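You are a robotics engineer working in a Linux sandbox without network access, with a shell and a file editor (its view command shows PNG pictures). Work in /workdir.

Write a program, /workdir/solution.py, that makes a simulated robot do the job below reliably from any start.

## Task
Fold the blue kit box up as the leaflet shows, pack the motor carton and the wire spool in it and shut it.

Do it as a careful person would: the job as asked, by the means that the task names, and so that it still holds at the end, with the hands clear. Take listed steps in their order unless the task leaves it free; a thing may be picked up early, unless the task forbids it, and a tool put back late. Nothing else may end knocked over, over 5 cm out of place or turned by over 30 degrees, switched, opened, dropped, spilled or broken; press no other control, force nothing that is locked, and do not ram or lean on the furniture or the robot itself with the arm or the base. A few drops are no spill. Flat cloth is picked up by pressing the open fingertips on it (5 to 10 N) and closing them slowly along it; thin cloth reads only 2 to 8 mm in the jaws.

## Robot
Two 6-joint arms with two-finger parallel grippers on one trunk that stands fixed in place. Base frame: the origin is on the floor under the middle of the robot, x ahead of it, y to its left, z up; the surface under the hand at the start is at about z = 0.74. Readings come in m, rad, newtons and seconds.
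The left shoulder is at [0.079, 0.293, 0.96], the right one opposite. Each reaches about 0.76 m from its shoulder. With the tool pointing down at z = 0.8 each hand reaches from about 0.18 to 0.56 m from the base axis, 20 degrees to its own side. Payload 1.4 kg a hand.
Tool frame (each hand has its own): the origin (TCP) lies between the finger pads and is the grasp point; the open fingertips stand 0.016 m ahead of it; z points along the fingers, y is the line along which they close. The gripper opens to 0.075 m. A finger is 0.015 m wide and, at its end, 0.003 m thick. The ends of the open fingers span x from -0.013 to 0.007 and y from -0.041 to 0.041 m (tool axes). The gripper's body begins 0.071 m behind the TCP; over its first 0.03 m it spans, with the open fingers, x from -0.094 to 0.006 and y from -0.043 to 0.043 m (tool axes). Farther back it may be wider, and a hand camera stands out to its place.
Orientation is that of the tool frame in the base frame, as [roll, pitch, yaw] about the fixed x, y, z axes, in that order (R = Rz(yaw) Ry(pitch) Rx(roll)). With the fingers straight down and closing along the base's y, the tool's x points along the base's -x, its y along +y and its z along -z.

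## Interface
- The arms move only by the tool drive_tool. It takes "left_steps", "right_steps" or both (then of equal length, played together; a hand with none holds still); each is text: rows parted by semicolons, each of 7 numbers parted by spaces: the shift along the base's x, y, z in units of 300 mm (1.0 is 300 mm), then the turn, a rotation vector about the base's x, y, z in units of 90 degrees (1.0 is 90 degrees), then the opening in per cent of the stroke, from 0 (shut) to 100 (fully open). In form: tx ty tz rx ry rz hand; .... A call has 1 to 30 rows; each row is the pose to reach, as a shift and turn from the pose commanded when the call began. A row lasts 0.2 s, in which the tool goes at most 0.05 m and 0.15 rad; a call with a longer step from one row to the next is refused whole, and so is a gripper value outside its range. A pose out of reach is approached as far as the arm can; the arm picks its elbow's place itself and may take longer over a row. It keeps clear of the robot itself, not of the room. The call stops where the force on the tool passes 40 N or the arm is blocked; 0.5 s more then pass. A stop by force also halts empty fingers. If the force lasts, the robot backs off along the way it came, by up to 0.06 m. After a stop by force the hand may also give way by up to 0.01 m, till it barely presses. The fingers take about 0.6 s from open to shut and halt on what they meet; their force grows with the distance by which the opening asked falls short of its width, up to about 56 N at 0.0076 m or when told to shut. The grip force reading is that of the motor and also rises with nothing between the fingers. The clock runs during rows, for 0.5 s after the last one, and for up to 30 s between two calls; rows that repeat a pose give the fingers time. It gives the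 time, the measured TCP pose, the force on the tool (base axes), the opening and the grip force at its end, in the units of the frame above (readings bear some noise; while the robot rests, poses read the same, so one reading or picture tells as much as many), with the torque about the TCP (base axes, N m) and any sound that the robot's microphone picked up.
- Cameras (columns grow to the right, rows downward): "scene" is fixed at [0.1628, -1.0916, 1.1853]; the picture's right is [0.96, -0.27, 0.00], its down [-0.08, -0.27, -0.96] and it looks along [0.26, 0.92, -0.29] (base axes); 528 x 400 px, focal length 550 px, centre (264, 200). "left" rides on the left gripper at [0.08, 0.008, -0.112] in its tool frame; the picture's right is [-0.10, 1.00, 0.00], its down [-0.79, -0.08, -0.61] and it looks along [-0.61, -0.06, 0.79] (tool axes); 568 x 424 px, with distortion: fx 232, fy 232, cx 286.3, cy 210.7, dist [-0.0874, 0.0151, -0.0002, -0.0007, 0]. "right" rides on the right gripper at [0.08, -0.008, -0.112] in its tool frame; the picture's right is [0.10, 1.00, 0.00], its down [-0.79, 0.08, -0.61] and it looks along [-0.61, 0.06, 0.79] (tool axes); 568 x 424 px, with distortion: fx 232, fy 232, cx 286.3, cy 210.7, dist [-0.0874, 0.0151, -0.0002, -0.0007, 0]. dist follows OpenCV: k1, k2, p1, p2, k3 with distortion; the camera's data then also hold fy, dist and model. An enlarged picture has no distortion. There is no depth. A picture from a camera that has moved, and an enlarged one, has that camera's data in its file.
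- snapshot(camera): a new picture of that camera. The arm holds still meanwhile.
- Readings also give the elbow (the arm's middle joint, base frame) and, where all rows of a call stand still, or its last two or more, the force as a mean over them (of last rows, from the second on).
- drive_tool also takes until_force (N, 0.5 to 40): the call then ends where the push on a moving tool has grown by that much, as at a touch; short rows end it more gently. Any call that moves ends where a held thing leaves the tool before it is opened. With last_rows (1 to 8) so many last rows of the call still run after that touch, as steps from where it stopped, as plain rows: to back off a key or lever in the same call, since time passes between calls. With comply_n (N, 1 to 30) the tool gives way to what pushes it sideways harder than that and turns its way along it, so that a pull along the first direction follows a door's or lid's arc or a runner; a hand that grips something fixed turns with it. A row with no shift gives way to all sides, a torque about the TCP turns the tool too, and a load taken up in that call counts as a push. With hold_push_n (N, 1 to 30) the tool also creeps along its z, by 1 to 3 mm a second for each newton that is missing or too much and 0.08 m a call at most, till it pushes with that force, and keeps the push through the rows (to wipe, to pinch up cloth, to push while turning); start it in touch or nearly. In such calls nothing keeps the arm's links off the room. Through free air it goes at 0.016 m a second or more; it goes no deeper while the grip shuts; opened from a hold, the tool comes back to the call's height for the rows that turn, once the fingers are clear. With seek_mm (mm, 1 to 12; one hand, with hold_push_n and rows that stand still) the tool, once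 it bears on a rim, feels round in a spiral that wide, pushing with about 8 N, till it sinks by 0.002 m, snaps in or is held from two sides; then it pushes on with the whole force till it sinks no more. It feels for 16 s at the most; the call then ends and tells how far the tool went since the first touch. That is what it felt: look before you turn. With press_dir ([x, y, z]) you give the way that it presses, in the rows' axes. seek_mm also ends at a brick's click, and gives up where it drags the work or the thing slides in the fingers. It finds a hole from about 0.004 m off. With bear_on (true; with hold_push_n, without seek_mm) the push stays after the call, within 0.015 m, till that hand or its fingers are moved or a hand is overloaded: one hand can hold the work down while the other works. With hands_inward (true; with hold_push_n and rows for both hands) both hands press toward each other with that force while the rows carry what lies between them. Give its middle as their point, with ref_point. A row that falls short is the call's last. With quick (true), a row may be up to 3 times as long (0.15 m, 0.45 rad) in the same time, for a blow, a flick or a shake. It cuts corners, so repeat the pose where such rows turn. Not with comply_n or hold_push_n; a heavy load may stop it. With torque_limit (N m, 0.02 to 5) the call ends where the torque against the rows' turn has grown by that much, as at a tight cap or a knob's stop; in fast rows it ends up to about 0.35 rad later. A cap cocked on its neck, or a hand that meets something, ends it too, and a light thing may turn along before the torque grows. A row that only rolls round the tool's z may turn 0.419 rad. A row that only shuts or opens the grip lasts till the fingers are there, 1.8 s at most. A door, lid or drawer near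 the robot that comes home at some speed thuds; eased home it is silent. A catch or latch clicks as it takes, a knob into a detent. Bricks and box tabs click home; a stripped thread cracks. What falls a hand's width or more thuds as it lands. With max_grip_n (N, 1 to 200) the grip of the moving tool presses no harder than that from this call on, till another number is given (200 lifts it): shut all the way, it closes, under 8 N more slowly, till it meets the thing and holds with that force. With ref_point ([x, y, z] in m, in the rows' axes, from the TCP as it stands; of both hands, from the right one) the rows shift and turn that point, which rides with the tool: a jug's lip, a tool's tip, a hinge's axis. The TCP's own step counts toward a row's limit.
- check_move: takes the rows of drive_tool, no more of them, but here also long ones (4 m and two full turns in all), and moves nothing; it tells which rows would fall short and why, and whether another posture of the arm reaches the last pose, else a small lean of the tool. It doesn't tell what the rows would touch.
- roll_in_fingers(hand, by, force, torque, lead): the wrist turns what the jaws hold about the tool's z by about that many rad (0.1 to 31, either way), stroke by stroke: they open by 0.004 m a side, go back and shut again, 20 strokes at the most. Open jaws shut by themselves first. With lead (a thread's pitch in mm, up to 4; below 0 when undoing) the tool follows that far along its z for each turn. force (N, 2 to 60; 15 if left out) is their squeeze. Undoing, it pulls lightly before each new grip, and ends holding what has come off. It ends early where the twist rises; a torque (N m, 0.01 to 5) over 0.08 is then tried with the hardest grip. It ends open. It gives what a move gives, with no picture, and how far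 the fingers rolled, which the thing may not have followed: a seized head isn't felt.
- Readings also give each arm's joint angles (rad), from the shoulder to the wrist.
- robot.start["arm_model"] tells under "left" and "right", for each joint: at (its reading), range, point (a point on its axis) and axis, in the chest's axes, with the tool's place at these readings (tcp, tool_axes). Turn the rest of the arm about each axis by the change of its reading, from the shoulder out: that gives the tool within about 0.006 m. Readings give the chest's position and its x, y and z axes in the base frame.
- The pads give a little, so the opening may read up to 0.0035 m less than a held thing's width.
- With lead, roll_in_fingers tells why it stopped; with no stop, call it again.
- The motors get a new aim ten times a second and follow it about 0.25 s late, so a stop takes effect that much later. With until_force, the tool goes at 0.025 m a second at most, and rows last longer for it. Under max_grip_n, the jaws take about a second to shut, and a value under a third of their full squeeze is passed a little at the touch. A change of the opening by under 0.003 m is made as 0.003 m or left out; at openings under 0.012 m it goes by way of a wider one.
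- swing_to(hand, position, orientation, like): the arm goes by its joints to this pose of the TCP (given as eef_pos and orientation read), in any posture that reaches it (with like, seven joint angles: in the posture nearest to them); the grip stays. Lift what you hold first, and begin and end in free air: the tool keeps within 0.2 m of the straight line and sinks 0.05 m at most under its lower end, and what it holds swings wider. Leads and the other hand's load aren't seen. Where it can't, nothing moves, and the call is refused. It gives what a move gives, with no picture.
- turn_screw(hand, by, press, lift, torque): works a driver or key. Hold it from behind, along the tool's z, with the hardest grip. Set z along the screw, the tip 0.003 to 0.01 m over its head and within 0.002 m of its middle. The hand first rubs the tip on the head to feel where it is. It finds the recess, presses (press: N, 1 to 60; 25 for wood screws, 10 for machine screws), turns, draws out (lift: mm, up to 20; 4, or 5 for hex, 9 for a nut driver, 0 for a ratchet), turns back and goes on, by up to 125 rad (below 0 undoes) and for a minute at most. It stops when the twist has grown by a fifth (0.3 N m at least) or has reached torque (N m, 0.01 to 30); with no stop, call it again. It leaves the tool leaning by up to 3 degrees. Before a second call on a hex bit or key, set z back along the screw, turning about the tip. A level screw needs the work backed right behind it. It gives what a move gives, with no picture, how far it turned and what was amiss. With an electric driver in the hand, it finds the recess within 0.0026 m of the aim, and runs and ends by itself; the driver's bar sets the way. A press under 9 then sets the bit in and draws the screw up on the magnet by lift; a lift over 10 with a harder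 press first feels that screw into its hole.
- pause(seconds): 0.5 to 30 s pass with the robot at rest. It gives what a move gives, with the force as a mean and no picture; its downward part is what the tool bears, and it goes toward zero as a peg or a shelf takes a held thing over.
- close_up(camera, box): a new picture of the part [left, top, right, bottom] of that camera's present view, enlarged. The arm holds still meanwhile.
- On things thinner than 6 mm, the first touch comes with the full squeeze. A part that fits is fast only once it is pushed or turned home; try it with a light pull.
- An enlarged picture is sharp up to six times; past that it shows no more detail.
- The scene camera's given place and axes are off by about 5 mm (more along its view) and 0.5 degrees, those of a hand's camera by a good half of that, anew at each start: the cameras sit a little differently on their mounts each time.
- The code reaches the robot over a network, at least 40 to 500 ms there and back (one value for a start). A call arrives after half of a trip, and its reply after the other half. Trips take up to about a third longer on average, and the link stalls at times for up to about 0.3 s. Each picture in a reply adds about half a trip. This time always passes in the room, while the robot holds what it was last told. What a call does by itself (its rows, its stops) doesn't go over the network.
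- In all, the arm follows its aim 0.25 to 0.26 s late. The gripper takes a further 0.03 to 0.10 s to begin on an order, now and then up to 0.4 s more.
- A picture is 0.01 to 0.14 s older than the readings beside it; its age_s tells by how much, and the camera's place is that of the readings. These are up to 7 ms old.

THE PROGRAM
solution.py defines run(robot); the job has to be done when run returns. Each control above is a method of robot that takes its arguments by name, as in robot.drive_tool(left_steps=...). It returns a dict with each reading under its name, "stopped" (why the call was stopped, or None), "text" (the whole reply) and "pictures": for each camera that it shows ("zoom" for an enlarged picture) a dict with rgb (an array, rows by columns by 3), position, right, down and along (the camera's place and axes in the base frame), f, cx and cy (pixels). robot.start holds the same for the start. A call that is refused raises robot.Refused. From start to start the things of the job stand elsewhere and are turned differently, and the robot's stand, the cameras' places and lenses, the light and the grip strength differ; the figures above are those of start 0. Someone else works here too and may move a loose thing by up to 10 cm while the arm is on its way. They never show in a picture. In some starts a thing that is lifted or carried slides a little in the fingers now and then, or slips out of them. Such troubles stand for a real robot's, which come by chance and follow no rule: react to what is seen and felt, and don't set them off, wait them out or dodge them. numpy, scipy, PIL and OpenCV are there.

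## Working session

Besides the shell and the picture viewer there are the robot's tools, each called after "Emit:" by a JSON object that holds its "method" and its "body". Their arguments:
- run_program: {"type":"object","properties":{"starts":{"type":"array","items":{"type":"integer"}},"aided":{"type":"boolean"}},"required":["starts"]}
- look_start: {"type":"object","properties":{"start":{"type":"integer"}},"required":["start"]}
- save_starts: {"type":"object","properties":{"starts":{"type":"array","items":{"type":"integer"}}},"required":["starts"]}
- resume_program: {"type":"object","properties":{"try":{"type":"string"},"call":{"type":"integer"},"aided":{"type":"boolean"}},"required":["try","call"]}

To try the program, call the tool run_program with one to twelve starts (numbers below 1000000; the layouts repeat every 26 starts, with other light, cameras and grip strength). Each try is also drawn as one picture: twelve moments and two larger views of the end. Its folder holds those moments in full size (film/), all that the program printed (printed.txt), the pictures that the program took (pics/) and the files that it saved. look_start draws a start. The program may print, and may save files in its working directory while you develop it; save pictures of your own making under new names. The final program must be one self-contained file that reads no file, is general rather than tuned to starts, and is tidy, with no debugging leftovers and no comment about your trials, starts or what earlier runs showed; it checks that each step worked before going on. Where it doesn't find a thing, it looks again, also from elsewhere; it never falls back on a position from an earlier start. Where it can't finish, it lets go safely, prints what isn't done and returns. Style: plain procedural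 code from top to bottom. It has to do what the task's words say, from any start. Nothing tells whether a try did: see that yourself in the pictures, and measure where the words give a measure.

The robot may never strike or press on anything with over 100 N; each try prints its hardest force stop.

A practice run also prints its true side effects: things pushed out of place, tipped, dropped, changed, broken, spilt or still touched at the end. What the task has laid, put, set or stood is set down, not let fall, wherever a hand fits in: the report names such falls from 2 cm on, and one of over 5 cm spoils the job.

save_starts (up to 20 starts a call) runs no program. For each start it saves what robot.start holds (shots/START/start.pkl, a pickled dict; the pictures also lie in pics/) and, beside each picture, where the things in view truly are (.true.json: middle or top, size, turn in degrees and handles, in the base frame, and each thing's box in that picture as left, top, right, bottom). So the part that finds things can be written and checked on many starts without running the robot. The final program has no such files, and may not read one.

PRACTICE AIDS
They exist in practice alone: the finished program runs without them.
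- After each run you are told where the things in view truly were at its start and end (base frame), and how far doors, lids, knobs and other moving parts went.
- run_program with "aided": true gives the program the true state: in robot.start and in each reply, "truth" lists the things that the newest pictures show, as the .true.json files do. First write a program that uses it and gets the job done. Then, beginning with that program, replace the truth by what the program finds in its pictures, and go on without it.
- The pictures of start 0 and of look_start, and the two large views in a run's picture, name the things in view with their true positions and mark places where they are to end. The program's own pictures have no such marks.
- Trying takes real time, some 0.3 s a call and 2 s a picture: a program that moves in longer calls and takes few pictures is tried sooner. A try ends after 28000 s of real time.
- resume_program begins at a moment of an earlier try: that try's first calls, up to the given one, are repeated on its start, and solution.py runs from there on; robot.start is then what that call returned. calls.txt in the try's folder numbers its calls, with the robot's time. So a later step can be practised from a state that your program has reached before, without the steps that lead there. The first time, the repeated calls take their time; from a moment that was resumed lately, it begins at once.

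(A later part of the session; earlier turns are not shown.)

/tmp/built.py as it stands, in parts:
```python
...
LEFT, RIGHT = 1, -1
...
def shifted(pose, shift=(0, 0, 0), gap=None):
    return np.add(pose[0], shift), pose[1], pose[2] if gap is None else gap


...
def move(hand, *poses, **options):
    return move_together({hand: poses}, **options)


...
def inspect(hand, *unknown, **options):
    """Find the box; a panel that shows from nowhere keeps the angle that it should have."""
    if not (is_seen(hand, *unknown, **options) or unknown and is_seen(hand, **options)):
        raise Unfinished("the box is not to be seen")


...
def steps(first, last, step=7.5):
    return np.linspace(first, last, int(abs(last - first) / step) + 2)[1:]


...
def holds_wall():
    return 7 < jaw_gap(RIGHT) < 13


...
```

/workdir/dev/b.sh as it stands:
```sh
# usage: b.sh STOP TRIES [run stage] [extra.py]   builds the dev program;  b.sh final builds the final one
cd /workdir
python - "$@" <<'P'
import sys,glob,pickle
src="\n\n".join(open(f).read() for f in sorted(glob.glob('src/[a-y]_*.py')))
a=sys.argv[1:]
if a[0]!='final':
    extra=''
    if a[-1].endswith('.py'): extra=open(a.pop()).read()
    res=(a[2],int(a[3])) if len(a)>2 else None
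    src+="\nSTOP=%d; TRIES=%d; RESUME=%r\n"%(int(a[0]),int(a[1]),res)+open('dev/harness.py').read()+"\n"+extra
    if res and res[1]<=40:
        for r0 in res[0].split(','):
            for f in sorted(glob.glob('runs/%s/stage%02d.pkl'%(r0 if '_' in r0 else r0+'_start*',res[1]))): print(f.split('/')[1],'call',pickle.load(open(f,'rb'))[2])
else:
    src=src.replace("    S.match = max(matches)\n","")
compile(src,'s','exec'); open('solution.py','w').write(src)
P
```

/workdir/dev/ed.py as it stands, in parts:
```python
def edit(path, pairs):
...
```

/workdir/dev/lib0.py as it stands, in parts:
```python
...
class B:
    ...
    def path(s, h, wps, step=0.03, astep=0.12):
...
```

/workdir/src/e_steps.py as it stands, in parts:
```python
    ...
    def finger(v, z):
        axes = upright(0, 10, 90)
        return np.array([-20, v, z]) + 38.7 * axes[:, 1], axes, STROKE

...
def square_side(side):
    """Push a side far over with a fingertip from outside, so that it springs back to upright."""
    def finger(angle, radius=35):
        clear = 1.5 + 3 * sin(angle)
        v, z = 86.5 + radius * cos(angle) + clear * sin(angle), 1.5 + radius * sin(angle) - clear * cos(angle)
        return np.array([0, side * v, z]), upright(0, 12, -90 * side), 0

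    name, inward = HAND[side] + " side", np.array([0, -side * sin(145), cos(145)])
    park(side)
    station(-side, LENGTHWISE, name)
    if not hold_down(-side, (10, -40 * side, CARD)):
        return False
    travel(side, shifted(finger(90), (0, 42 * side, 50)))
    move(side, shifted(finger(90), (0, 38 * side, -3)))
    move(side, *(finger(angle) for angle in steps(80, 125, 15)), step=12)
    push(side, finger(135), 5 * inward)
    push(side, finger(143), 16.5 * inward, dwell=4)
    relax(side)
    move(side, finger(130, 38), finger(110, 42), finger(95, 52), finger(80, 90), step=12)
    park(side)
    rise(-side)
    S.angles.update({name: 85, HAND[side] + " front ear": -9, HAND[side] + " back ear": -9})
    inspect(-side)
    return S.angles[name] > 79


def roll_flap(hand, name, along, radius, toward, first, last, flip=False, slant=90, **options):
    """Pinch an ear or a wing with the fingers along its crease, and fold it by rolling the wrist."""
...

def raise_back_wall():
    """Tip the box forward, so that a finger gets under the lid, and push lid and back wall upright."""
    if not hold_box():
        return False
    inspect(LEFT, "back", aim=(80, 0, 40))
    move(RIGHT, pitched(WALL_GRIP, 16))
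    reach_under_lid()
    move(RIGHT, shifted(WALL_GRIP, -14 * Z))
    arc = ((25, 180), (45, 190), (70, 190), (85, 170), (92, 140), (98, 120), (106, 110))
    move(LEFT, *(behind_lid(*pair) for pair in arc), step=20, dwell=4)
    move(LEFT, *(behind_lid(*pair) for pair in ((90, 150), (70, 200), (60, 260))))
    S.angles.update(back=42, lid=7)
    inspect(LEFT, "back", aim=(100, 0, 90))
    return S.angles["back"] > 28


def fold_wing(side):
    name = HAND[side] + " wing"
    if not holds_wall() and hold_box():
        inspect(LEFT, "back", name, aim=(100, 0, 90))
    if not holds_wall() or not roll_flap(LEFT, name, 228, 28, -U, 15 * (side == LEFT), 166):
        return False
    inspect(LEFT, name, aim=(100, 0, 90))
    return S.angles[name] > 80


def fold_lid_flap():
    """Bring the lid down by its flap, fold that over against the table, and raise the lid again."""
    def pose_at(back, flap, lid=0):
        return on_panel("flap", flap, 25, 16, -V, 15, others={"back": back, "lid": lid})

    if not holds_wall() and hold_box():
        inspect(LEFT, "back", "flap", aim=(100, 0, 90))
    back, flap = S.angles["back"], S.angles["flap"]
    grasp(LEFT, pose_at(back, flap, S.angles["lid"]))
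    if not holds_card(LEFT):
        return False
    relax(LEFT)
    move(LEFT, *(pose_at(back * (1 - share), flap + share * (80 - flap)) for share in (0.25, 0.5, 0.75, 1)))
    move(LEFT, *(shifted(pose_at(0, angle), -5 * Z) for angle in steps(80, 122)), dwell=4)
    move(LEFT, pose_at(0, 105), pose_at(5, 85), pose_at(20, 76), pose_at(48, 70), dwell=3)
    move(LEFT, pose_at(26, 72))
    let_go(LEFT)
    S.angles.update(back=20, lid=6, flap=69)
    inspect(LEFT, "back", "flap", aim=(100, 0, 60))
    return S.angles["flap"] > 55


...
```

```bash
cd /workdir; cat dev/harness.py; cat dev/lg.sh; cat dev/ed.py; ls runs | tail -30
```

```text
# ---- dev harness
import pickle, time, sys, traceback
np.set_printoptions(precision=1, suppress=True, linewidth=220)
_LOG = open('log.txt', 'w'); _T = {}; _N = [0]
_SH = {'left side':'sL','right side':'sR','left front ear':'feL','right front ear':'feR','left back ear':'beL','right back ear':'beR','front':'fr','top':'top','inner':'in','back':'bk','flap':'flap','lid':'lid','left wing':'wL','right wing':'wR'}
_TN = {'front wall':'front','wall top':'top','inner wall':'inner','back wall':'back','lid flap':'flap','left lid wing':'left wing','right lid wing':'right wing'}
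def say(*a): print(*a, file=_LOG, flush=True)
class _Robot:
    def __init__(s, r): s.r = r; s.start = r.start; s.Refused = r.Refused; s.up(r.start)
    def up(s, rep):
        for t in rep.get('truth', []): _T[t['name']] = t
        _T['fresh'] = [t['name'] for t in rep.get('truth', [])]
    def __getattr__(s, k):
        def f(**kw):
            _N[0] += 1; rep = getattr(s.r, k)(**kw); s.up(rep)
            if k == 'drive_tool':
                odd = [l for l in rep['text'].split('\n') if ': [' not in l and not l.startswith(('time','left_','right_','truth','stops so far'))] + ([rep['stopped'][:90]] if rep['stopped'] and 'stopped in' not in rep['text'] else [])
                if odd: say('   !', _N[0], ' | '.join(odd)[:200])
            return rep
        return f
def _true():
    A = {_TN.get(k[13:], k[13:]): t['now'] for k, t in _T.items() if k != 'fresh' and 'now' in t and k in _T['fresh']}
    t = _T.get('blue kit box')
    return (None, A, 0) if t is None else (np.r_[np.array(t['centre'][:2]) * 1e3, wrap(t['yaw'] + 90)], A, t['tilt'])
def _state():
    p, A, tilt = _true()
    if p is None: return ''
    d = p - S.state[-3:] - getattr(S, 'off', 0); d[:2] = (box_frame()[0].T @ np.r_[d[:2], 0])[:2]
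    last = getattr(S, 'lastA', {}); ch = {k: a for k, a in A.items() if abs(a - last.get(k, 0)) >= 1.5}; S.lastA = {**last, **ch}
    return 'box(%.0f,%.0f,%.0f,t%.0f) ' % (*d, tilt) + ' '.join('%s=%.0f' % (_SH[k], a) for k, a in ch.items())
sys.path.insert(0, '/workdir/dev'); from coll import clearance
def _gap():
    g = clearance(forward, joints(LEFT), joints(RIGHT)); return 'GAP %.0f' % g if g < 0 else ''
_mt = move_together
def move_together(paths, **o):
    low = {h: min(inverse(h, *motor_pose(h, p, joints(h))[0][:2], joints(h))[1] for p in ps[-1:] + ps[:1]) for h, ps in paths.items()}
    ok = _mt(paths, **o)
    for h, ps in paths.items():
        say(' ', _N[0], HAND[h][0], '%.0f %.0f %.0f' % tuple(ps[-1][0]), '> %.0f %.0f %.0f' % tuple(fingertip(h)[0]), 'b%.0f,%.0f,%.0f' % tuple(box_frame()[0].T @ S.arm[h].bias) if length(S.arm[h].bias) > 0 else '',
            'F%.0f,%.0f,%.0f' % tuple(box_frame()[0].T @ reading(h, 'force')), 'g%.0f' % jaw_gap(h), _state(), '' if ok else 'CUT', 'REACH %.2f' % low[h] if low[h] < 0.04 else '', _gap())
    return ok
_tr = travel
def travel(h, pose, **o):
    mg = inverse(h, *motor_pose(h, pose)[0][:2])[1]; ok = _tr(h, pose, **o)
    say(' ', _N[0], HAND[h][0], 'travel %.0f %.0f %.0f' % tuple(pose[0]), '> %.0f %.0f %.0f' % tuple(fingertip(h)[0]), _state(), '' if ok else 'CUT', 'REACH %.2f' % mg if mg < 0.04 else '', _gap())
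    return ok
_dr = drive; _CALLS = open('calls.pkl', 'wb')
def drive(*a, **o):
    ok = _dr(*a, **o); pickle.dump((_N[0], pickle.dumps({k: v for k, v in vars(S).items() if k != 'robot'})), _CALLS); _CALLS.flush(); return ok
_sj = set_jaws
def set_jaws(h, gap, *a, **o):
    ok = _sj(h, gap, *a, **o); say(' ', _N[0], HAND[h][0], 'jaws %.0f > %.1f' % (gap, jaw_gap(h)), _state()); return ok
_mb = match_box; _F = []
def match_box(*a):
    f = _mb(*a); _F.append('%d/%.2f%s' % (f.count, f.quality, '' if f.trusted else '?')); return f
_lk = look
def look(h, *unknown, **o):
    _F.clear(); n = _N[0] + 1; keep = {k: v for k, v in vars(S).items() if k != 'robot'}
    keep = pickle.dumps((keep, h, unknown, o, n)); t0 = time.process_time()
    ok = _lk(h, *unknown, **o); p, A, tilt = _true(); e = ''
    pickle.dump((keep, p, A), _LOOKS); _LOOKS.flush()
    if p is not None:
        if o.get('moved') == 0.1: S.off = p - S.state[-3:]
        e = 'err %s ' % (S.state[-3:] - p + getattr(S, 'off', 0)) + ' '.join('%s %.0f/%.0f' % (_SH[k], S.angles[k], a) for k, a in A.items() if abs(S.angles[k] - a) > 3 or k in unknown or (k in ('back', 'flap') and 'lid' in unknown))
    else: e = ' '.join('%s %.0f' % (_SH[k], S.angles[k]) for k in unknown)
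    say('LOOK', n, HAND[h][0], *_F, 'ok' if ok else 'FAILED', S.state[-3:], e, 'cpu%.1f' % (time.process_time() - t0))
    return ok
_fi = find_item
def find_item(h, name, *a):
    r = _fi(h, name, *a); t = _T.get('motor carton' if name == 'carton' else 'wire spool')
    say('ITEM', _N[0], name, r, '%.2f c%.2f' % (S.match[0], S.match[4]), 'true %s z%.0f t%s' % (np.r_[np.array(t['centre'][:2]) * 1e3, t['yaw']] - getattr(S, 'off', 0), t['centre'][2] * 1e3, t['tilt']) if t else '')
    return r
def zoom(point=(0, 0, 30), size=350):
    c = S.scene; d = to_base((np.array(point, float), np.eye(3), 0))[0] / 1e3 - c['position']; z = d @ c['along']
    u = c['cx'] + c['f'] * (d @ c['right']) / z; v = c['cy'] + c['f'] * (d @ c['down']) / z; w = c['f'] * size / 1e3 / z / 2; hh = w * 400 / 528
    S.robot.close_up(camera='scene', box=[int(max(0, u - w)), int(max(0, v - hh)), int(min(528, u + w)), int(min(400, v + hh))])
_LOOKS = open('looks.pkl', 'wb')
def run(robot):
    r = _Robot(robot); first = 0; t0 = time.time()
    global RESUME
    if RESUME and '_' not in RESUME[0]:
        import glob
        def far(d):
            try: k = pickle.load(open(d + '/stage%02d.pkl' % RESUME[1], 'rb'))[0]['reply']
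            except OSError: return 1e9
            return abs(k['time'] - robot.start['time']) + 100 * sum(np.abs(np.subtract(k[h + '_joint angles'], robot.start[h + '_joint angles'])).sum() for h in ('left', 'right'))
        RESUME = (min((d for r0 in RESUME[0].split(',') for d in glob.glob('/workdir/runs/%s_start*' % r0)), key=far).split('/')[-1], RESUME[1]); print('from', RESUME)
    if RESUME:
        if RESUME[1] > 40:
            f = open('/workdir/runs/%s/calls.pkl' % RESUME[0], 'rb')
            while _N[0] != RESUME[1]: _N[0], keep = pickle.load(f)
            keep = pickle.loads(keep); first = STOP - 1; STEPS[first] = ('exp', exp)
        else: keep, first, _N[0] = pickle.load(open('/workdir/runs/%s/stage%02d.pkl' % RESUME, 'rb'))
        vars(S).update(keep); S.robot = r
        if not hasattr(S, 'locked'):
            S.locked = {'base'}
            if S.clicks: S.angles.update({'front': 90, 'top': 80, 'inner': 99, 'left side': 90, 'right side': 90, 'left front ear': 90, 'right front ear': 90}); S.locked |= {'front', 'top', 'inner', 'left side', 'right side', 'left front ear', 'right front ear'}
        for a in S.arm.values(): vars(a).setdefault('push', np.zeros(3)); vars(a).setdefault('adrift', True)
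        S.reply = {**S.reply, **{k: v for k, v in robot.start.items() if k.startswith(('left', 'right'))}}
    else:
        begin(r); S.scene = {k: v for k, v in robot.start['pictures']['scene'].items() if k != 'rgb'}
        S.reply = {k: v for k, v in S.reply.items() if k != 'pictures'}
    summary = []
    for number, (text, step) in list(enumerate(STEPS))[first:STOP]:
        pickle.dump(({k: v for k, v in vars(S).items() if k != 'robot'}, number, _N[0]), open('stage%02d.pkl' % number, 'wb'))
        say('#### stage', number, text, 'call', _N[0], 'top %.1f' % _true()[1].get('top', 0), 'time', S.reply['time'], 'real %.0f' % (time.time() - t0)); tries = [0]
        def counted():
            tries[0] += 1
            if tries[0] > 1: say('#### again', number, 'call', _N[0])
            if tries[0] > TRIES: raise Unfinished('dev limit')
            return step()
        try: done = attempt(counted)
        except Exception as e:
            say(traceback.format_exc()); print('stage', number, repr(e)[:150]); done = False
        if tries[0] > 1: summary.append('%d x%d' % (number, tries[0]))
        if not done: print('FAILED stage', number, text, 'call', _N[0]); break
    else:
        number += 1
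        pickle.dump(({k: v for k, v in vars(S).items() if k != 'robot'}, number, _N[0]), open('stage%02d.pkl' % number, 'wb'))
    say('#### end', number, 'call', _N[0], 'time', S.reply['time'], 'real %.0f' % (time.time() - t0))
    print('end', number, 'calls', _N[0], 'retries', summary)
# lg.sh [run-glob] [from-stage] [to-stage]
d=/workdir/runs/$1; [ -n "$1" -a -d $d ] || d=$(ls -d /workdir/runs/${1:-*}* | tail -1); sed -n "/#### stage ${2:-[0-9]*} /,/#### stage ${3:-99} /p" $d/log.txt | grep -v '^  File\|^    [a-zr~^]\|^      \|^Traceback' | sed 's/  */ /g; s/box(\(-\?[01],\)\{3\}t0)//' | cut -c1-170
def edit(path, pairs):
    s=open('/workdir/src/'+path).read()
    for a,b in pairs:
        if isinstance(a,tuple):
            i=s.index(a[0]); j=s.index(a[1],i); s=s[:i]+b+s[j:]
        else:
            assert s.count(a)==1,(a,s.count(a)); s=s.replace(a,b)
    open('/workdir/src/'+path,'w').write(s)
090_start8
091_start1
092_start1
093_start42
093_start44
093_start45
093_start47
094_start122
094_start123
094_start125
094_start126
094_start127
094_start128
094_start129
094_start130
094_start144
094_start42
095_start129
096_start1015
096_start1016
096_start1017
096_start1018
096_start1019
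096_start1020
096_start1021
096_start1022
096_start1023
096_start1024
096_start1025
096_start1026
```

```bash
cd /workdir; python - <<'P'
import sys; sys.path.insert(0,'dev')
from ed import edit
edit('e_steps.py', [
('''def raise_back_wall():''','''def inspect_lid(*unknown, aim=(100, 0, 90)):
    """Find the lid's panels while the right hand keeps the box in place."""
    inspect(LEFT, *unknown, aim=aim, moved=4)


def raise_back_wall():'''),
('''    inspect(LEFT, "back", aim=(100, 0, 90))
''','''    inspect_lid("back")
'''),
('''    if not holds_wall() or not roll_flap(LEFT, name, 228, 28, -U, 15 * (side == LEFT), 166):
        return False
    inspect(LEFT, name, aim=(100, 0, 90))''','''    if not holds_wall() or not roll_flap(LEFT, name, 228, 28, -U, 15 * (side == LEFT), 166):
        return False
    inspect_lid(name)'''),
('''    inspect(LEFT, "back", "flap", aim=(100, 0, 60))''','''    inspect_lid("back", "flap", aim=(100, 0, 60))'''),
])
P
grep -n "inspect" src/e_steps.py; sh dev/lg.sh 096_start1016 8 9
```

```text
68:    inspect(RIGHT, tipped=4)
102:    inspect(LEFT, "right side", "left side")
117:    inspect(RIGHT, "left side")
143:    inspect(-side)
167:    inspect(side, name)
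175:    inspect(RIGHT, "front")
178:    inspect(RIGHT, "front", moved=20)
205:    inspect(RIGHT, "front", "inner")
302:    inspect(LEFT, name)
324:    inspect(RIGHT)
328:def inspect_lid(*unknown, aim=(100, 0, 90)):
330:    inspect(LEFT, *unknown, aim=aim, moved=4)
337:    inspect(LEFT, "back", aim=(80, 0, 40))
345:    inspect_lid("back")
352:        inspect(LEFT, "back", name, aim=(100, 0, 90))
355:    inspect_lid(name)
365:        inspect(LEFT, "back", "flap", aim=(100, 0, 90))
377:    inspect_lid("back", "flap", aim=(100, 0, 60))
403:    inspect(hand)
479:        inspect(RIGHT, "back", "lid")
#### stage 8 square the left side call 212 top -0.0 time 309.6 real 199
 213 l travel -55 309 150 > -56 309 148  
 214 r travel -71 -81 106 > -65 -83 110  
LOOK 215 r 209/0.92 ok [401.5 -4.4 3.3] err [-0.6 0.4 -0.6] sL 58/59 cpu0.9
 216 r travel 10 -40 78 > 9 -38 78  
 217 r 10 -40 11 > 11 -40 12 F2,3,-0 g0  
 218 r 10 -40 3 > 5 -46 0 F-2,-1,13 g0  
 219 l travel -61 88 106 > -61 89 112  
LOOK 220 l 214/0.83 ok [402.7 -5.1 3.3] err [ 0.6 -0.3 -0.7] cpu0.1
 221 l travel 0 133 86 > -1 134 91  
 222 l 0 129 34 > 1 131 37 F-3,1,1 g0  
 223 l 0 70 32 > -1 69 35 F-5,3,1 g0  
 224 l 0 64 29 > -1 56 23 F-2,2,1 g0  
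 225 l 0 61 25 > -2 28 4 F0,-0,1 g0  
 226 l 0 107 89 > -3 105 87 F-2,-0,-2 g0  
 227 l travel -55 309 150 > -52 307 149  
 228 r 3 -44 85 > 2 -44 80 F-2,-1,-2 g0  
 229 r travel -71 -81 106 > -68 -79 106  
LOOK 230 r 204/0.91 ok [401.8 -4.5 3.4] err [-0.2 0.3 -0.6] beL -3/0 sL 62/59 cpu0.1
 231 l -53 307 160 > -53 307 158 F-1,-0,-1 g0  
 232 r -67 -80 116 > -67 -79 113 F-1,-1,-2 g0  
 233 r travel -89 -291 150 > -90 -287 149  
#### again 8 call 233
 234 r travel -71 -81 106 > -69 -83 110  
LOOK 235 r 210/0.92 ok [401.2 -4.4 3.3] err [-0.8 0.4 -0.7] beL -3/0 sL 61/59 cpu0.9
 236 r travel 10 -40 78 > 8 -39 79  
 237 r 10 -40 11 > 12 -39 15 F0,0,2 g0  
 238 r 10 -40 11 > 10 -40 11 b-1,-1,-4 F3,1,-1 g0  
 239 r 10 -40 3 > 5 -44 0 b-1,-1,-4 F-2,-1,13 g0  
 240 l travel -61 88 106 > -61 86 110  
LOOK 241 l 210/0.82 ok [402.2 -5.3 3.3] err [ 0.1 -0.5 -0.7] cpu0.2
 242 l travel 0 133 86 > -1 130 88  
 243 l 0 129 34 > 2 128 35 F-2,1,2 g0  
 244 l 0 70 32 > -1 83 34 F3,2,-0 g0  sL=97 
 245 l 0 64 29 > -2 74 27 F-2,5,2 g0  sL=118 
 246 l 0 61 25 > -2 63 19 F-1,9,9 g0  beL=-18 sL=142 feL=-18 
 247 l 0 107 89 > -3 104 86 F0,-0,0 g0  beL=-5 sL=82 feL=-5 
 248 l travel -55 309 150 > -53 308 150  
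 249 r 4 -43 85 > 2 -43 81 F0,0,-1 g0  
 250 r travel -71 -81 106 > -71 -83 103  
LOOK 251 r 213/0.86 ok [402.6 -5.9 3.2] err [ 0.5 -1.1 -0.8] cpu0.1
#### stage 9 fold the left front ear in call 251 top -0.0 time 374.2 real 237
```

```bash
cd /workdir; sh dev/lg.sh 096_start1025 11 12; sh dev/lg.sh 096_start1026 5 6
```

```text
#### stage 11 turn the box call 261 top -0.0 time 415.0 real 277
 262 r travel -73 -79 106 > -73 -77 105  
LOOK 263 r 238/0.80 ok [398.7 -4.9 5. ] err [0.1 0.3 0.5] fr 0/0 beL -7/-4 beR -11/-6 cpu1.0
 264 r travel -25 -102 85 > -25 -99 85  
 265 r -10 -89 17 > -11 -92 17 F-3,-2,1 g40  
 266 r jaws 0 > 2.1 box(-0,-2,-1,t0) sR=79
 267 r 93 -52 41 > 88 -51 41 F-0,0,2 g2 box(6,-26,79,t11) fr=7 top=2 in=2 sR=92 
 268 r -25 -85 41 > -26 -83 40 b0,-5,0 F-0,2,0 g2 box(-11,2,-4,t10) 
 269 r -10 -85 17 > -1 -92 39 b0,-5,0 F-7,5,6 g2 box(2,-6,-1,t10) fr=1 bk=6 
 270 r -1 -92 39 > 2 -89 40 F-4,5,1 g2 box(5,-2,-1,t9) 
 271 r jaws 40 > 40.2 box(4,-2,-2,t0) bk=0 sR=82
 272 r -21 -87 106 > -21 -85 100 F4,-6,0 g40 box(4,-2,-2,t0) 
 273 r travel -87 63 106 > -86 64 104 box(4,-2,-2,t0) beL=-2 
LOOK 274 r 239/0.51 239/0.51 ok [413.7 -16.2 87.4] err [-0.9 0. 0.9] fr 0/-0 cpu2.2
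 275 l 309 98 161 > 309 100 159 F1,1,-0 g0  
 276 r -91 65 114 > -92 67 110 F0,-4,-1 g0  
 277 r travel -287 71 150 > -285 73 148  
#### again 11 call 277
 278 r travel -88 62 106 > -89 60 109  
LOOK 279 r 253/0.67 253/0.68 ok [413.3 -14.8 87.5] err [-1.3 1.4 1. ] fr 0/-0 cpu1.9
 280 r travel -25 -96 85 > -25 -97 85  REACH -0.09 
 281 r -10 -88 17 > -11 -89 21 F0,-2,-0 g40  REACH -0.04 
 282 r -10 -88 17 > -9 -90 18 b1,1,-3 F0,-1,0 g40  REACH -0.04 
 283 r jaws 0 > 2.1  sR=86
 284 r -30 -84 41 > -29 -86 49 F1,-2,3 g2 box(-11,0,-1,t26) fr=25 sR=92 
 285 r -25 -85 41 > -24 -86 49 b-1,1,0 F1,-2,5 g2 box(-6,-1,-2,t26) 
 286 r -10 -85 17 > -10 -85 25 b-1,1,0 F-3,4,2 g2 box(1,1,-2,t2) fr=11 
 287 r -10 -85 25 > -9 -84 25 F-0,-0,1 g2 box(1,1,-2,t2) 
 288 r jaws 40 > 40.2 box(1,1,-2,t0) sR=82
 289 r -26 -79 92 > -26 -76 87 F-0,1,-1 g40 box(1,1,-2,t0) 
 290 r travel -87 63 106 > -86 65 103 box(1,1,-2,t0) 
LOOK 291 r 239/0.65 247/0.68 ok [409.8 -17.8 87.2] err [-0.8 1.5 0.7] sL 71/79 fr 10/10 cpu1.9
#### stage 12 fold the front wall up call 291 top 1.3 time 468.6 real 317
#### stage 5 fold the right side up call 122 top -0.0 time 155.6 real 100
 123 l travel -63 87 106 > -63 91 107  
LOOK 124 l 307/0.85 ok [402.4 9.6 2.2] err [-0.5 -0.2 -0. ] sR -1/-0 sL 4/-0 cpu1.6
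 125 l travel -10 109 78 > -11 108 80  
 126 l -10 109 11 > -8 109 13 F1,0,2 g0  
 127 l -10 109 3 > -16 115 2 F-0,0,16 g0  
 128 r travel -69 -82 106 > -64 -82 106  
LOOK 129 r 293/0.86 ok [402.3 10.3 2.2] err [-0.6 0.5 0. ] cpu0.2
 130 r travel -20 -117 52 > -22 -112 49  
 131 r -20 -107 1 > -18 -109 7 F-4,-2,4 g75  
 132 r -20 -72 3 > -20 -90 4 F-4,-4,4 g75  
 133 r -20 -112 52 > -22 -110 50 F3,2,-1 g75  
 134 r -20 -112 97 > -22 -111 92 F-0,1,-2 g75  
 135 r travel -69 -82 106 > -66 -81 104  
LOOK 136 r 290/0.86 ok [402.1 10.6 2.3] err [-0.8 0.8 0.1] cpu0.2
 137 r travel 5 -152 80 > 6 -148 83  
 138 r 5 -139 40 > 5 -143 42 F-2,-1,2 g45  
 139 r 5 -133 20 > 4 -134 22 F-1,-2,3 g44  
 140 r 5 -133 26 > 4 -134 22 F-2,-0,-1 g45  
 141 r 5 -91 25 > 15 -112 23 F-2,-11,6 g45 box(5,4,3,t0) 
 142 r 5 -91 25 > 23 -104 22 b-9,18,0 F-1,-13,6 g45 box(9,10,5,t0) 
 143 r 5 -91 25 > 23 -105 23 b-13,15,0 F2,-10,1 g45 box(9,10,5,t0) 
 144 r 5 -91 25 > 23 -105 24 b-15,14,0 F3,-10,1 g45 box(9,10,5,t0) 
 145 r 5 -98 9 > 5 -97 10 F-0,1,1 g0 box(9,10,6,t0) 
 146 l -18 120 85 > -22 121 81 F-0,-0,-1 g0 box(9,10,6,t0) 
 147 l travel -61 292 150 > -63 293 147 box(9,10,6,t0) 
 148 r 5 -97 85 > 4 -97 84 F-1,1,-2 g0 box(9,10,6,t0) 
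 149 r travel -84 -308 150 > -86 -305 147 box(9,10,6,t0) 
#### again 5 call 149
 150 l travel -63 87 106 > -61 89 110 box(9,10,6,t0) 
LOOK 151 l 349/0.85 ok [410.3 20.4 7.3] err [-0.6 -0.4 -0.8] sR -0/0 sL 4/-0 cpu1.8
 152 l travel -44 288 150 > -46 286 149  
 153 l travel -55 108 78 > -54 113 81  
 154 l -55 108 11 > -55 111 14 F0,1,1 g0  
 155 l -55 108 11 > -58 110 9 b0,-2,-3 F-0,1,1 g0  
 156 l -55 108 11 > -53 105 11 b3,-4,-1 F-2,3,-0 g0  
 157 l -55 108 11 > -54 106 10 b0,-2,-1 F1,-0,0 g0  
 158 l -55 108 3 > -57 110 4 b0,-2,-1 F-2,1,9 g0  
 159 r travel -55 -108 78 > -58 -108 78  
 160 r -55 -108 11 > -56 -107 13 F-2,-2,1 g0  
 161 r -55 -108 3 > -60 -109 3 F-0,-1,9 g0  
 162 l -57 101 3 > -58 103 5 b0,-2,-1 F-1,7,9 g0 box(-2,-5,-0,t0) 
 162 r -66 -115 3 > -66 -116 3 F5,1,8 g0 box(-2,-5,-0,t0) 
 163 l -58 93 3 > -59 94 5 b0,-2,-1 F-1,6,10 g0 box(-8,-16,-3,t0) 
 163 r -77 -122 3 > -79 -123 3 F3,2,8 g0 box(-8,-16,-3,t0) 
 164 l -54 95 3 > -57 98 4 b0,-2,-1 F-3,-0,10 g0 box(-8,-16,-3,t0) 
 164 r -81 -119 3 > -77 -120 4 F2,-3,8 g0 box(-8,-16,-3,t0) 
 165 l -54 95 3 > -57 97 4 b0,-2,-1 F-3,2,10 g0 box(-8,-16,-3,t0) 
 165 r -81 -119 3 > -77 -121 3 F3,-1,9 g0 box(-8,-16,-3,t0) 
 166 l -54 95 3 > -57 97 4 b0,-2,-1 F-3,1,11 g0 box(-8,-16,-3,t0) 
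 166 r -81 -119 3 > -77 -120 4 F3,-1,8 g0 box(-8,-16,-3,t0) 
 167 l -57 97 74 > -57 97 71 F1,0,-1 g0 box(-8,-16,-3,t0) 
 167 r -77 -120 74 > -79 -120 71 F1,0,-1 g0 box(-8,-16,-3,t0) 
 168 r travel -70 -300 150 > -73 -303 149 box(4,4,4,t0) 
 169 l travel -66 85 106 > -67 85 104 box(4,4,4,t0) 
LOOK 170 l 321/0.87 ok [404.8 4.3 3.7] err [ 0.8 0.5 -0.4] sR -1/-0 sL 3/-0 cpu1.7
 171 l travel -10 109 78 > -10 108 80  
 172 l -10 109 11 > -10 108 12 F-0,-1,0 g0  
 173 l -10 109 3 > -15 113 2 F1,-0,16 g0  
 174 r travel -71 -80 106 > -72 -78 107  
LOOK 175 r 291/0.87 ok [404.4 4.5 3.8] err [ 0.5 0.6 -0.4] cpu0.2
 176 r travel -20 -117 52 > -23 -115 52  
 177 r -20 -107 1 > -20 -110 7 F-5,-2,5 g75  
 178 r -20 -72 3 > -23 -90 5 F-4,-5,2 g75  
 179 r -20 -112 52 > -24 -112 51 F5,2,-1 g75 box(-0,0,0,t7) sL=7 wL=2 
 180 r -20 -112 97 > -21 -112 94 F0,-0,-1 g75 box(-0,0,0,t7) 
 181 r travel -71 -80 106 > -68 -83 106 box(-0,0,0,t7) 
LOOK 182 r 215/0.65 214/0.64 ok [404. 4.8 3.7] err [ 0. -0. -0.5] sL 4/7 cpu0.4
 183 r travel 5 -152 80 > 5 -150 81 box(-0,0,1,t7) 
 184 r 5 -139 40 > 4 -141 43 F1,-1,2 g45 box(-0,0,1,t7) 
 185 r 5 -133 20 > 4 -134 22 F-1,-1,1 g45 box(-0,0,1,t7) 
 186 r 5 -133 26 > 4 -133 23 F1,-1,-2 g45 box(-0,0,1,t7) 
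 187 r 5 -91 25 > 5 -90 26 F-0,-1,-1 g45 box(-0,0,1,t7) 
 188 r 5 -98 9 > 6 -91 16 F-0,3,2 g3 box(-0,-1,1,t5) sR=24 sL=5 
 189 r 5 -55 123 > 4 -50 122 F-1,1,-1 g3 box(-2,19,-0,t41) sR=27 bk=10 sL=36 
 190 l -14 113 85 > -15 114 81 F2,-1,-2 g0 box(-1,19,-0,t37) sR=31 bk=2 sL=22 lid=2 
 191 l travel -55 299 150 > -55 298 149 box(-1,20,1,t37) 
 192 r 5 -89 17 > 4 -83 21 F-3,-3,2 g3 box(0,3,1,t5) sR=71 fr=2 bk=-1 sL=17 lid=-0 
 193 r 5 -81 9 > 8 -80 13 F-1,-2,1 g3 box(1,4,2,t2) sR=107 
 194 r 5 -94 16 > 4 -92 15 F-2,-1,1 g3 box(-1,-4,1,t3) sR=61 
 195 r 4 -92 15 > 4 -93 15 F-1,-1,1 g3 box(-1,-4,1,t3) 
 196 r jaws 24 > 23.8 box(-1,-4,1,t0) 
 197 r -25 -120 72 > -24 -119 71 F4,1,-0 g24 box(-1,-4,1,t0) 
 198 r travel -93 -299 150 > -92 -297 147 box(-1,-4,1,t0) 
 199 l travel -60 89 106 > -58 90 110 box(-1,-4,1,t0) 
LOOK 200 l 291/0.89 ok [402.4 0.2 3.8] err [-0.5 -0.7 -0.3] sR 61/60 sL 18/17 cpu1.8
#### stage 6 fold the left side up call 200 top -0.0 time 279.1 real 186
```

```bash
cd /workdir; python - <<'P'
import sys; sys.path.insert(0,'dev')
from ed import edit
edit('e_steps.py', [
('''    move(side, shifted(finger(90), (0, 38 * side, -3)))
    move(side, *(finger(angle) for angle in steps(80, 125, 15)), step=12)''',
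'''    move(side, shifted(finger(90), (0, 38 * side, -10)))
    move(side, finger(80, 28), *(finger(angle) for angle in steps(80, 125, 15)), step=12)'''),
])
P
sh dev/b.sh 24 3
```

```text
(no output)
```

Emit:
{"method": "run_program", "body": {"starts": [1020,1022,1027,1028,1029,1030,1031,1032,1033,1034,1035,1036], "aided": true}}

```text
start 1020: the program ran to its end; ended at 1073 s after 634 calls; force stops 0; side effects: none; picture: runs/097_start1020/film.png
truly, at the start (base frame, m): blue kit box middle [0.428, 0.018, 0.741], turned -131.0 degrees; motor carton middle [0.409, 0.288, 0.754], turned -87.0 degrees; blue kit box inside top [0.43, 0.017, 0.743], turned -131.0 degrees; wire spool middle [0.449, -0.225, 0.753], turned -73.0 degrees; blue kit box right side middle [0.358, -0.064, 0.741], turned to 0.0 degrees (shut 90.0, open 0.0); blue kit box right front ear middle [0.282, 0.002, 0.741], turned to -0.0 degrees (shut 90.0, open 0.0); blue kit box right back ear middle [0.432, -0.127, 0.741], turned to 0.0 degrees (shut 90.0, open 0.0); blue kit box front wall middle [0.354, 0.082, 0.741], turned to -0.0 degrees (shut 90.0, open 0.0); blue kit box wall top middle [0.335, 0.098, 0.741], turned to -0.0 degrees (shut 90.0, open 0.0); blue kit box back wall middle [0.503, -0.046, 0.741], turned to -0.0 degrees (shut 90.0, open 0.0); blue kit box inner wall middle [0.317, 0.114, 0.741], turned to 0.0 degrees (shut 90.0, open 0.0); blue kit box right lid wing middle [0.511, -0.183, 0.741], turned to 0.0 degrees (shut 90.0, open 0.0); blue kit box left side middle [0.499, 0.1, 0.741], turned to 0.0 degrees (shut 90.0, open 0.0); blue kit box lid middle [0.573, -0.107, 0.741], turned to 0.0 degrees (shut 90.0, open 0.0); blue kit box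 left front ear middle [0.423, 0.165, 0.741], turned to -0.0 degrees (shut 90.0, open 0.0); blue kit box left back ear middle [0.573, 0.036, 0.741], turned to 0.0 degrees (shut 90.0, open 0.0)
truly, at the end (base frame, m): blue kit box middle [0.418, -0.076, 0.741], turned 12.0 degrees; motor carton middle [0.384, -0.076, 0.757], turned 14.0 degrees; blue kit box inside top [0.418, -0.074, 0.743], turned 12.0 degrees; wire spool middle [0.453, -0.071, 0.756], turned -66.0 degrees; blue kit box wall top middle [0.434, -0.148, 0.785], turned to 86.0 degrees (shut 90.0, open 0.0); blue kit box front wall middle [0.434, -0.151, 0.763], turned to 89.3 degrees (shut 90.0, open 0.0); blue kit box inner wall middle [0.433, -0.144, 0.764], turned to 93.0 degrees (shut 90.0, open 0.0); blue kit box lid flap middle [0.432, -0.14, 0.762], turned to 84.6 degrees (shut 90.0, open 0.0); blue kit box left side middle [0.334, -0.095, 0.763], turned to 90.9 degrees (shut 90.0, open 0.0); blue kit box left lid wing middle [0.336, -0.089, 0.765], turned to 87.7 degrees (shut 90.0, open 0.0); blue kit box lid middle [0.417, -0.069, 0.782], turned to 95.0 degrees (shut 90.0, open 0.0); blue kit box left back ear middle [0.342, -0.018, 0.763], turned to 89.4 degrees (shut 90.0, open 0.0); blue kit box right lid wing middle [0.498, -0.054, 0.765], turned to 87.6 degrees (shut 90.0, open 0.0); blue kit box right side middle [0.503, -0.058, 0.763], turned to 89.6 degrees (shut 90.0, open 0.0); blue kit box back wall middle [0.401, 0.0, 0.763], turned to 87.2 degrees (shut 90.0, open 0.0); blue kit box right back ear middle [0.463, 0.009, 0.763], turned to 89.3 degrees (shut 90.0, open 0.0)
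truly, parts that move: blue kit box right side turns from 90 (shut) to 0 (open) degrees: 0 at the start, -0.1 to 144.7 on the way, 89.6 at the end; blue kit box right front ear turns from 90 (shut) to 0 (open) degrees: -0 at the start, -23.7 to 157.8 on the way, 89.5 at the end; blue kit box right back ear turns from 90 (shut) to 0 (open) degrees: 0 at the start, -23.7 to 151.2 on the way, 89.3 at the end; blue kit box front wall turns from 90 (shut) to 0 (open) degrees: -0 at the start, -0 to 91.2 on the way, 89.3 at the end; blue kit box wall top turns from 90 (shut) to 0 (open) degrees: -0 at the start, -0 to 94.5 on the way, 86 at the end; blue kit box back wall turns from 90 (shut) to 0 (open) degrees: -0 at the start, -1.7 to 90.7 on the way, 87.2 at the end; blue kit box inner wall turns from 90 (shut) to 0 (open) degrees: 0 at the start, 0 to 126.8 on the way, 93 at the end; blue kit box right lid wing turns from 90 (shut) to 0 (open) degrees: 0 at the start, 0 to 151.6 on the way, 87.6 at the end
end 24 calls 634 retries ['23 x2']

start 1022: the program ran to its end; ended at 1031 s after 622 calls; force stops 1, the hardest at 40 N; side effects: none; picture: runs/097_start1022/film.png
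truly, at the start (base frame, m): blue kit box middle [0.482, -0.099, 0.741], turned -141.0 degrees; motor carton middle [0.49, 0.163, 0.754], turned 26.0 degrees; blue kit box inside top [0.483, -0.101, 0.743], turned -141.0 degrees; wire spool middle [0.468, -0.373, 0.753], turned -86.0 degrees; blue kit box inner wall middle [0.389, 0.016, 0.741], turned to 0.0 degrees (shut 90.0, open 0.0); blue kit box wall top middle [0.405, -0.003, 0.741], turned to -0.0 degrees (shut 90.0, open 0.0); blue kit box right front ear middle [0.335, -0.089, 0.741], turned to -0.0 degrees (shut 90.0, open 0.0); blue kit box front wall middle [0.42, -0.023, 0.741], turned to -0.0 degrees (shut 90.0, open 0.0); blue kit box left front ear middle [0.503, 0.047, 0.741], turned to -0.0 degrees (shut 90.0, open 0.0); blue kit box right side middle [0.398, -0.167, 0.741], turned to 0.0 degrees (shut 90.0, open 0.0); blue kit box left side middle [0.566, -0.031, 0.741], turned to 0.0 degrees (shut 90.0, open 0.0); blue kit box right back ear middle [0.46, -0.243, 0.741], turned to 0.0 degrees (shut 90.0, open 0.0); blue kit box back wall middle [0.544, -0.176, 0.741], turned to -0.0 degrees (shut 90.0, open 0.0); blue kit box left back ear middle [0.627, -0.107, 0.741], turned to 0.0 degrees (shut 90.0, open 0.0)
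truly, at the end (base frame, m): blue kit box middle [0.424, -0.068, 0.741], turned 11.0 degrees; motor carton middle [0.391, -0.063, 0.757], turned 12.0 degrees; blue kit box inside top [0.424, -0.067, 0.743], turned 11.0 degrees; blue kit box wall top middle [0.438, -0.14, 0.785], turned to 86.3 degrees (shut 90.0, open 0.0); blue kit box front wall middle [0.439, -0.144, 0.763], turned to 89.3 degrees (shut 90.0, open 0.0); blue kit box inner wall middle [0.438, -0.137, 0.764], turned to 92.7 degrees (shut 90.0, open 0.0); blue kit box lid flap middle [0.437, -0.132, 0.761], turned to 84.1 degrees (shut 90.0, open 0.0); blue kit box left side middle [0.339, -0.085, 0.763], turned to 90.3 degrees (shut 90.0, open 0.0); blue kit box left lid wing middle [0.342, -0.079, 0.765], turned to 87.6 degrees (shut 90.0, open 0.0); blue kit box lid middle [0.423, -0.061, 0.781], turned to 95.4 degrees (shut 90.0, open 0.0); blue kit box left back ear middle [0.349, -0.008, 0.763], turned to 89.4 degrees (shut 90.0, open 0.0); blue kit box back wall middle [0.409, 0.008, 0.763], turned to 87.2 degrees (shut 90.0, open 0.0); blue kit box right lid wing middle [0.504, -0.047, 0.765], turned to 87.6 degrees (shut 90.0, open 0.0); blue kit box right side middle [0.509, -0.051, 0.763], turned to 89.7 degrees (shut 90.0, open 0.0); blue kit box right back ear middle [0.471, 0.016, 0.763], turned to 89.3 degrees (shut 90.0, open 0.0); duster middle [0.692, 0.35, 0.76], its own corners [[0.741, 0.378, 0.746], [0.785, 0.305, 0.741], [0.693, 0.376, 0.78], [0.64, 0.427, 0.741]], 20% lying open
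truly, parts that move: blue kit box inner wall turns from 90 (shut) to 0 (open) degrees: 0 at the start, 0 to 125.6 on the way, 92.7 at the end; blue kit box wall top turns from 90 (shut) to 0 (open) degrees: -0 at the start, -0 to 94.4 on the way, 86.3 at the end; blue kit box right front ear turns from 90 (shut) to 0 (open) degrees: -0 at the start, -24 to 158.1 on the way, 89.5 at the end; blue kit box front wall turns from 90 (shut) to 0 (open) degrees: -0 at the start, -0 to 91.3 on the way, 89.3 at the end; blue kit box left front ear turns from 90 (shut) to 0 (open) degrees: -0 at the start, -17.3 to 157.1 on the way, 89.5 at the end; blue kit box right side turns from 90 (shut) to 0 (open) degrees: 0 at the start, -0.1 to 144.8 on the way, 89.7 at the end; blue kit box left side turns from 90 (shut) to 0 (open) degrees: 0 at the start, -0.1 to 142.3 on the way, 90.3 at the end; blue kit box right back ear turns from 90 (shut) to 0 (open) degrees: 0 at the start, -24 to 145.8 on the way, 89.3 at the end
end 24 calls 622 retries []

start 1027: the program ran to its end; ended at 1174 s after 580 calls; force stops 0; side effects: none; picture: runs/097_start1027/film.png
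truly, at the start (base frame, m): blue kit box middle [0.426, -0.116, 0.741], turned -117.0 degrees; motor carton middle [0.396, 0.232, 0.754], turned -7.0 degrees; blue kit box inside top [0.428, -0.117, 0.743], turned -117.0 degrees; wire spool middle [0.369, -0.322, 0.753], turned -99.0 degrees; blue kit box right side middle [0.378, -0.213, 0.741], turned to 0.0 degrees (shut 90.0, open 0.0); blue kit box inner wall middle [0.294, -0.05, 0.741], turned to 0.0 degrees (shut 90.0, open 0.0); blue kit box right front ear middle [0.288, -0.167, 0.741], turned to -0.0 degrees (shut 90.0, open 0.0); blue kit box wall top middle [0.316, -0.061, 0.741], turned to -0.0 degrees (shut 90.0, open 0.0); blue kit box left front ear middle [0.385, 0.026, 0.741], turned to -0.0 degrees (shut 90.0, open 0.0); blue kit box front wall middle [0.338, -0.072, 0.741], turned to -0.0 degrees (shut 90.0, open 0.0); blue kit box right back ear middle [0.465, -0.256, 0.741], turned to 0.0 degrees (shut 90.0, open 0.0); blue kit box back wall middle [0.514, -0.16, 0.741], turned to -0.0 degrees (shut 90.0, open 0.0); blue kit box left side middle [0.475, -0.019, 0.741], turned to 0.0 degrees (shut 90.0, open 0.0); blue kit box right lid wing middle [0.555, -0.291, 0.741], turned to 0.0 degrees (shut 90.0, open 0.0); blue kit box lid middle [0.597, -0.202, 0.741], turned to 0.0 degrees (shut 90.0, open 0.0); blue kit box left back ear middle [0.562, -0.063, 0.741], turned to 0.0 degrees (shut 90.0, open 0.0)
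truly, at the end (base frame, m): blue kit box middle [0.429, -0.06, 0.741], turned 13.0 degrees; motor carton middle [0.395, -0.059, 0.757], turned 12.0 degrees; blue kit box inside top [0.428, -0.058, 0.743], turned 13.0 degrees; wire spool middle [0.463, -0.056, 0.756], turned -92.0 degrees; blue kit box wall top middle [0.445, -0.131, 0.785], turned to 84.9 degrees (shut 90.0, open 0.0); blue kit box front wall middle [0.446, -0.135, 0.763], turned to 89.3 degrees (shut 90.0, open 0.0); blue kit box inner wall middle [0.444, -0.128, 0.764], turned to 94.1 degrees (shut 90.0, open 0.0); blue kit box lid flap middle [0.443, -0.123, 0.761], turned to 84.7 degrees (shut 90.0, open 0.0); blue kit box left side middle [0.345, -0.079, 0.763], turned to 91.1 degrees (shut 90.0, open 0.0); blue kit box left lid wing middle [0.347, -0.074, 0.765], turned to 88.8 degrees (shut 90.0, open 0.0); blue kit box lid middle [0.427, -0.053, 0.781], turned to 95.0 degrees (shut 90.0, open 0.0); blue kit box left back ear middle [0.352, -0.002, 0.762], turned to 89.4 degrees (shut 90.0, open 0.0); blue kit box back wall middle [0.411, 0.016, 0.763], turned to 87.6 degrees (shut 90.0, open 0.0); blue kit box right back ear middle [0.473, 0.026, 0.763], turned to 89.4 degrees (shut 90.0, open 0.0); blue kit box right lid wing middle [0.508, -0.037, 0.765], turned to 87.6 degrees (shut 90.0, open 0.0); blue kit box right side middle [0.513, -0.04, 0.763], turned to 89.6 degrees (shut 90.0, open 0.0)
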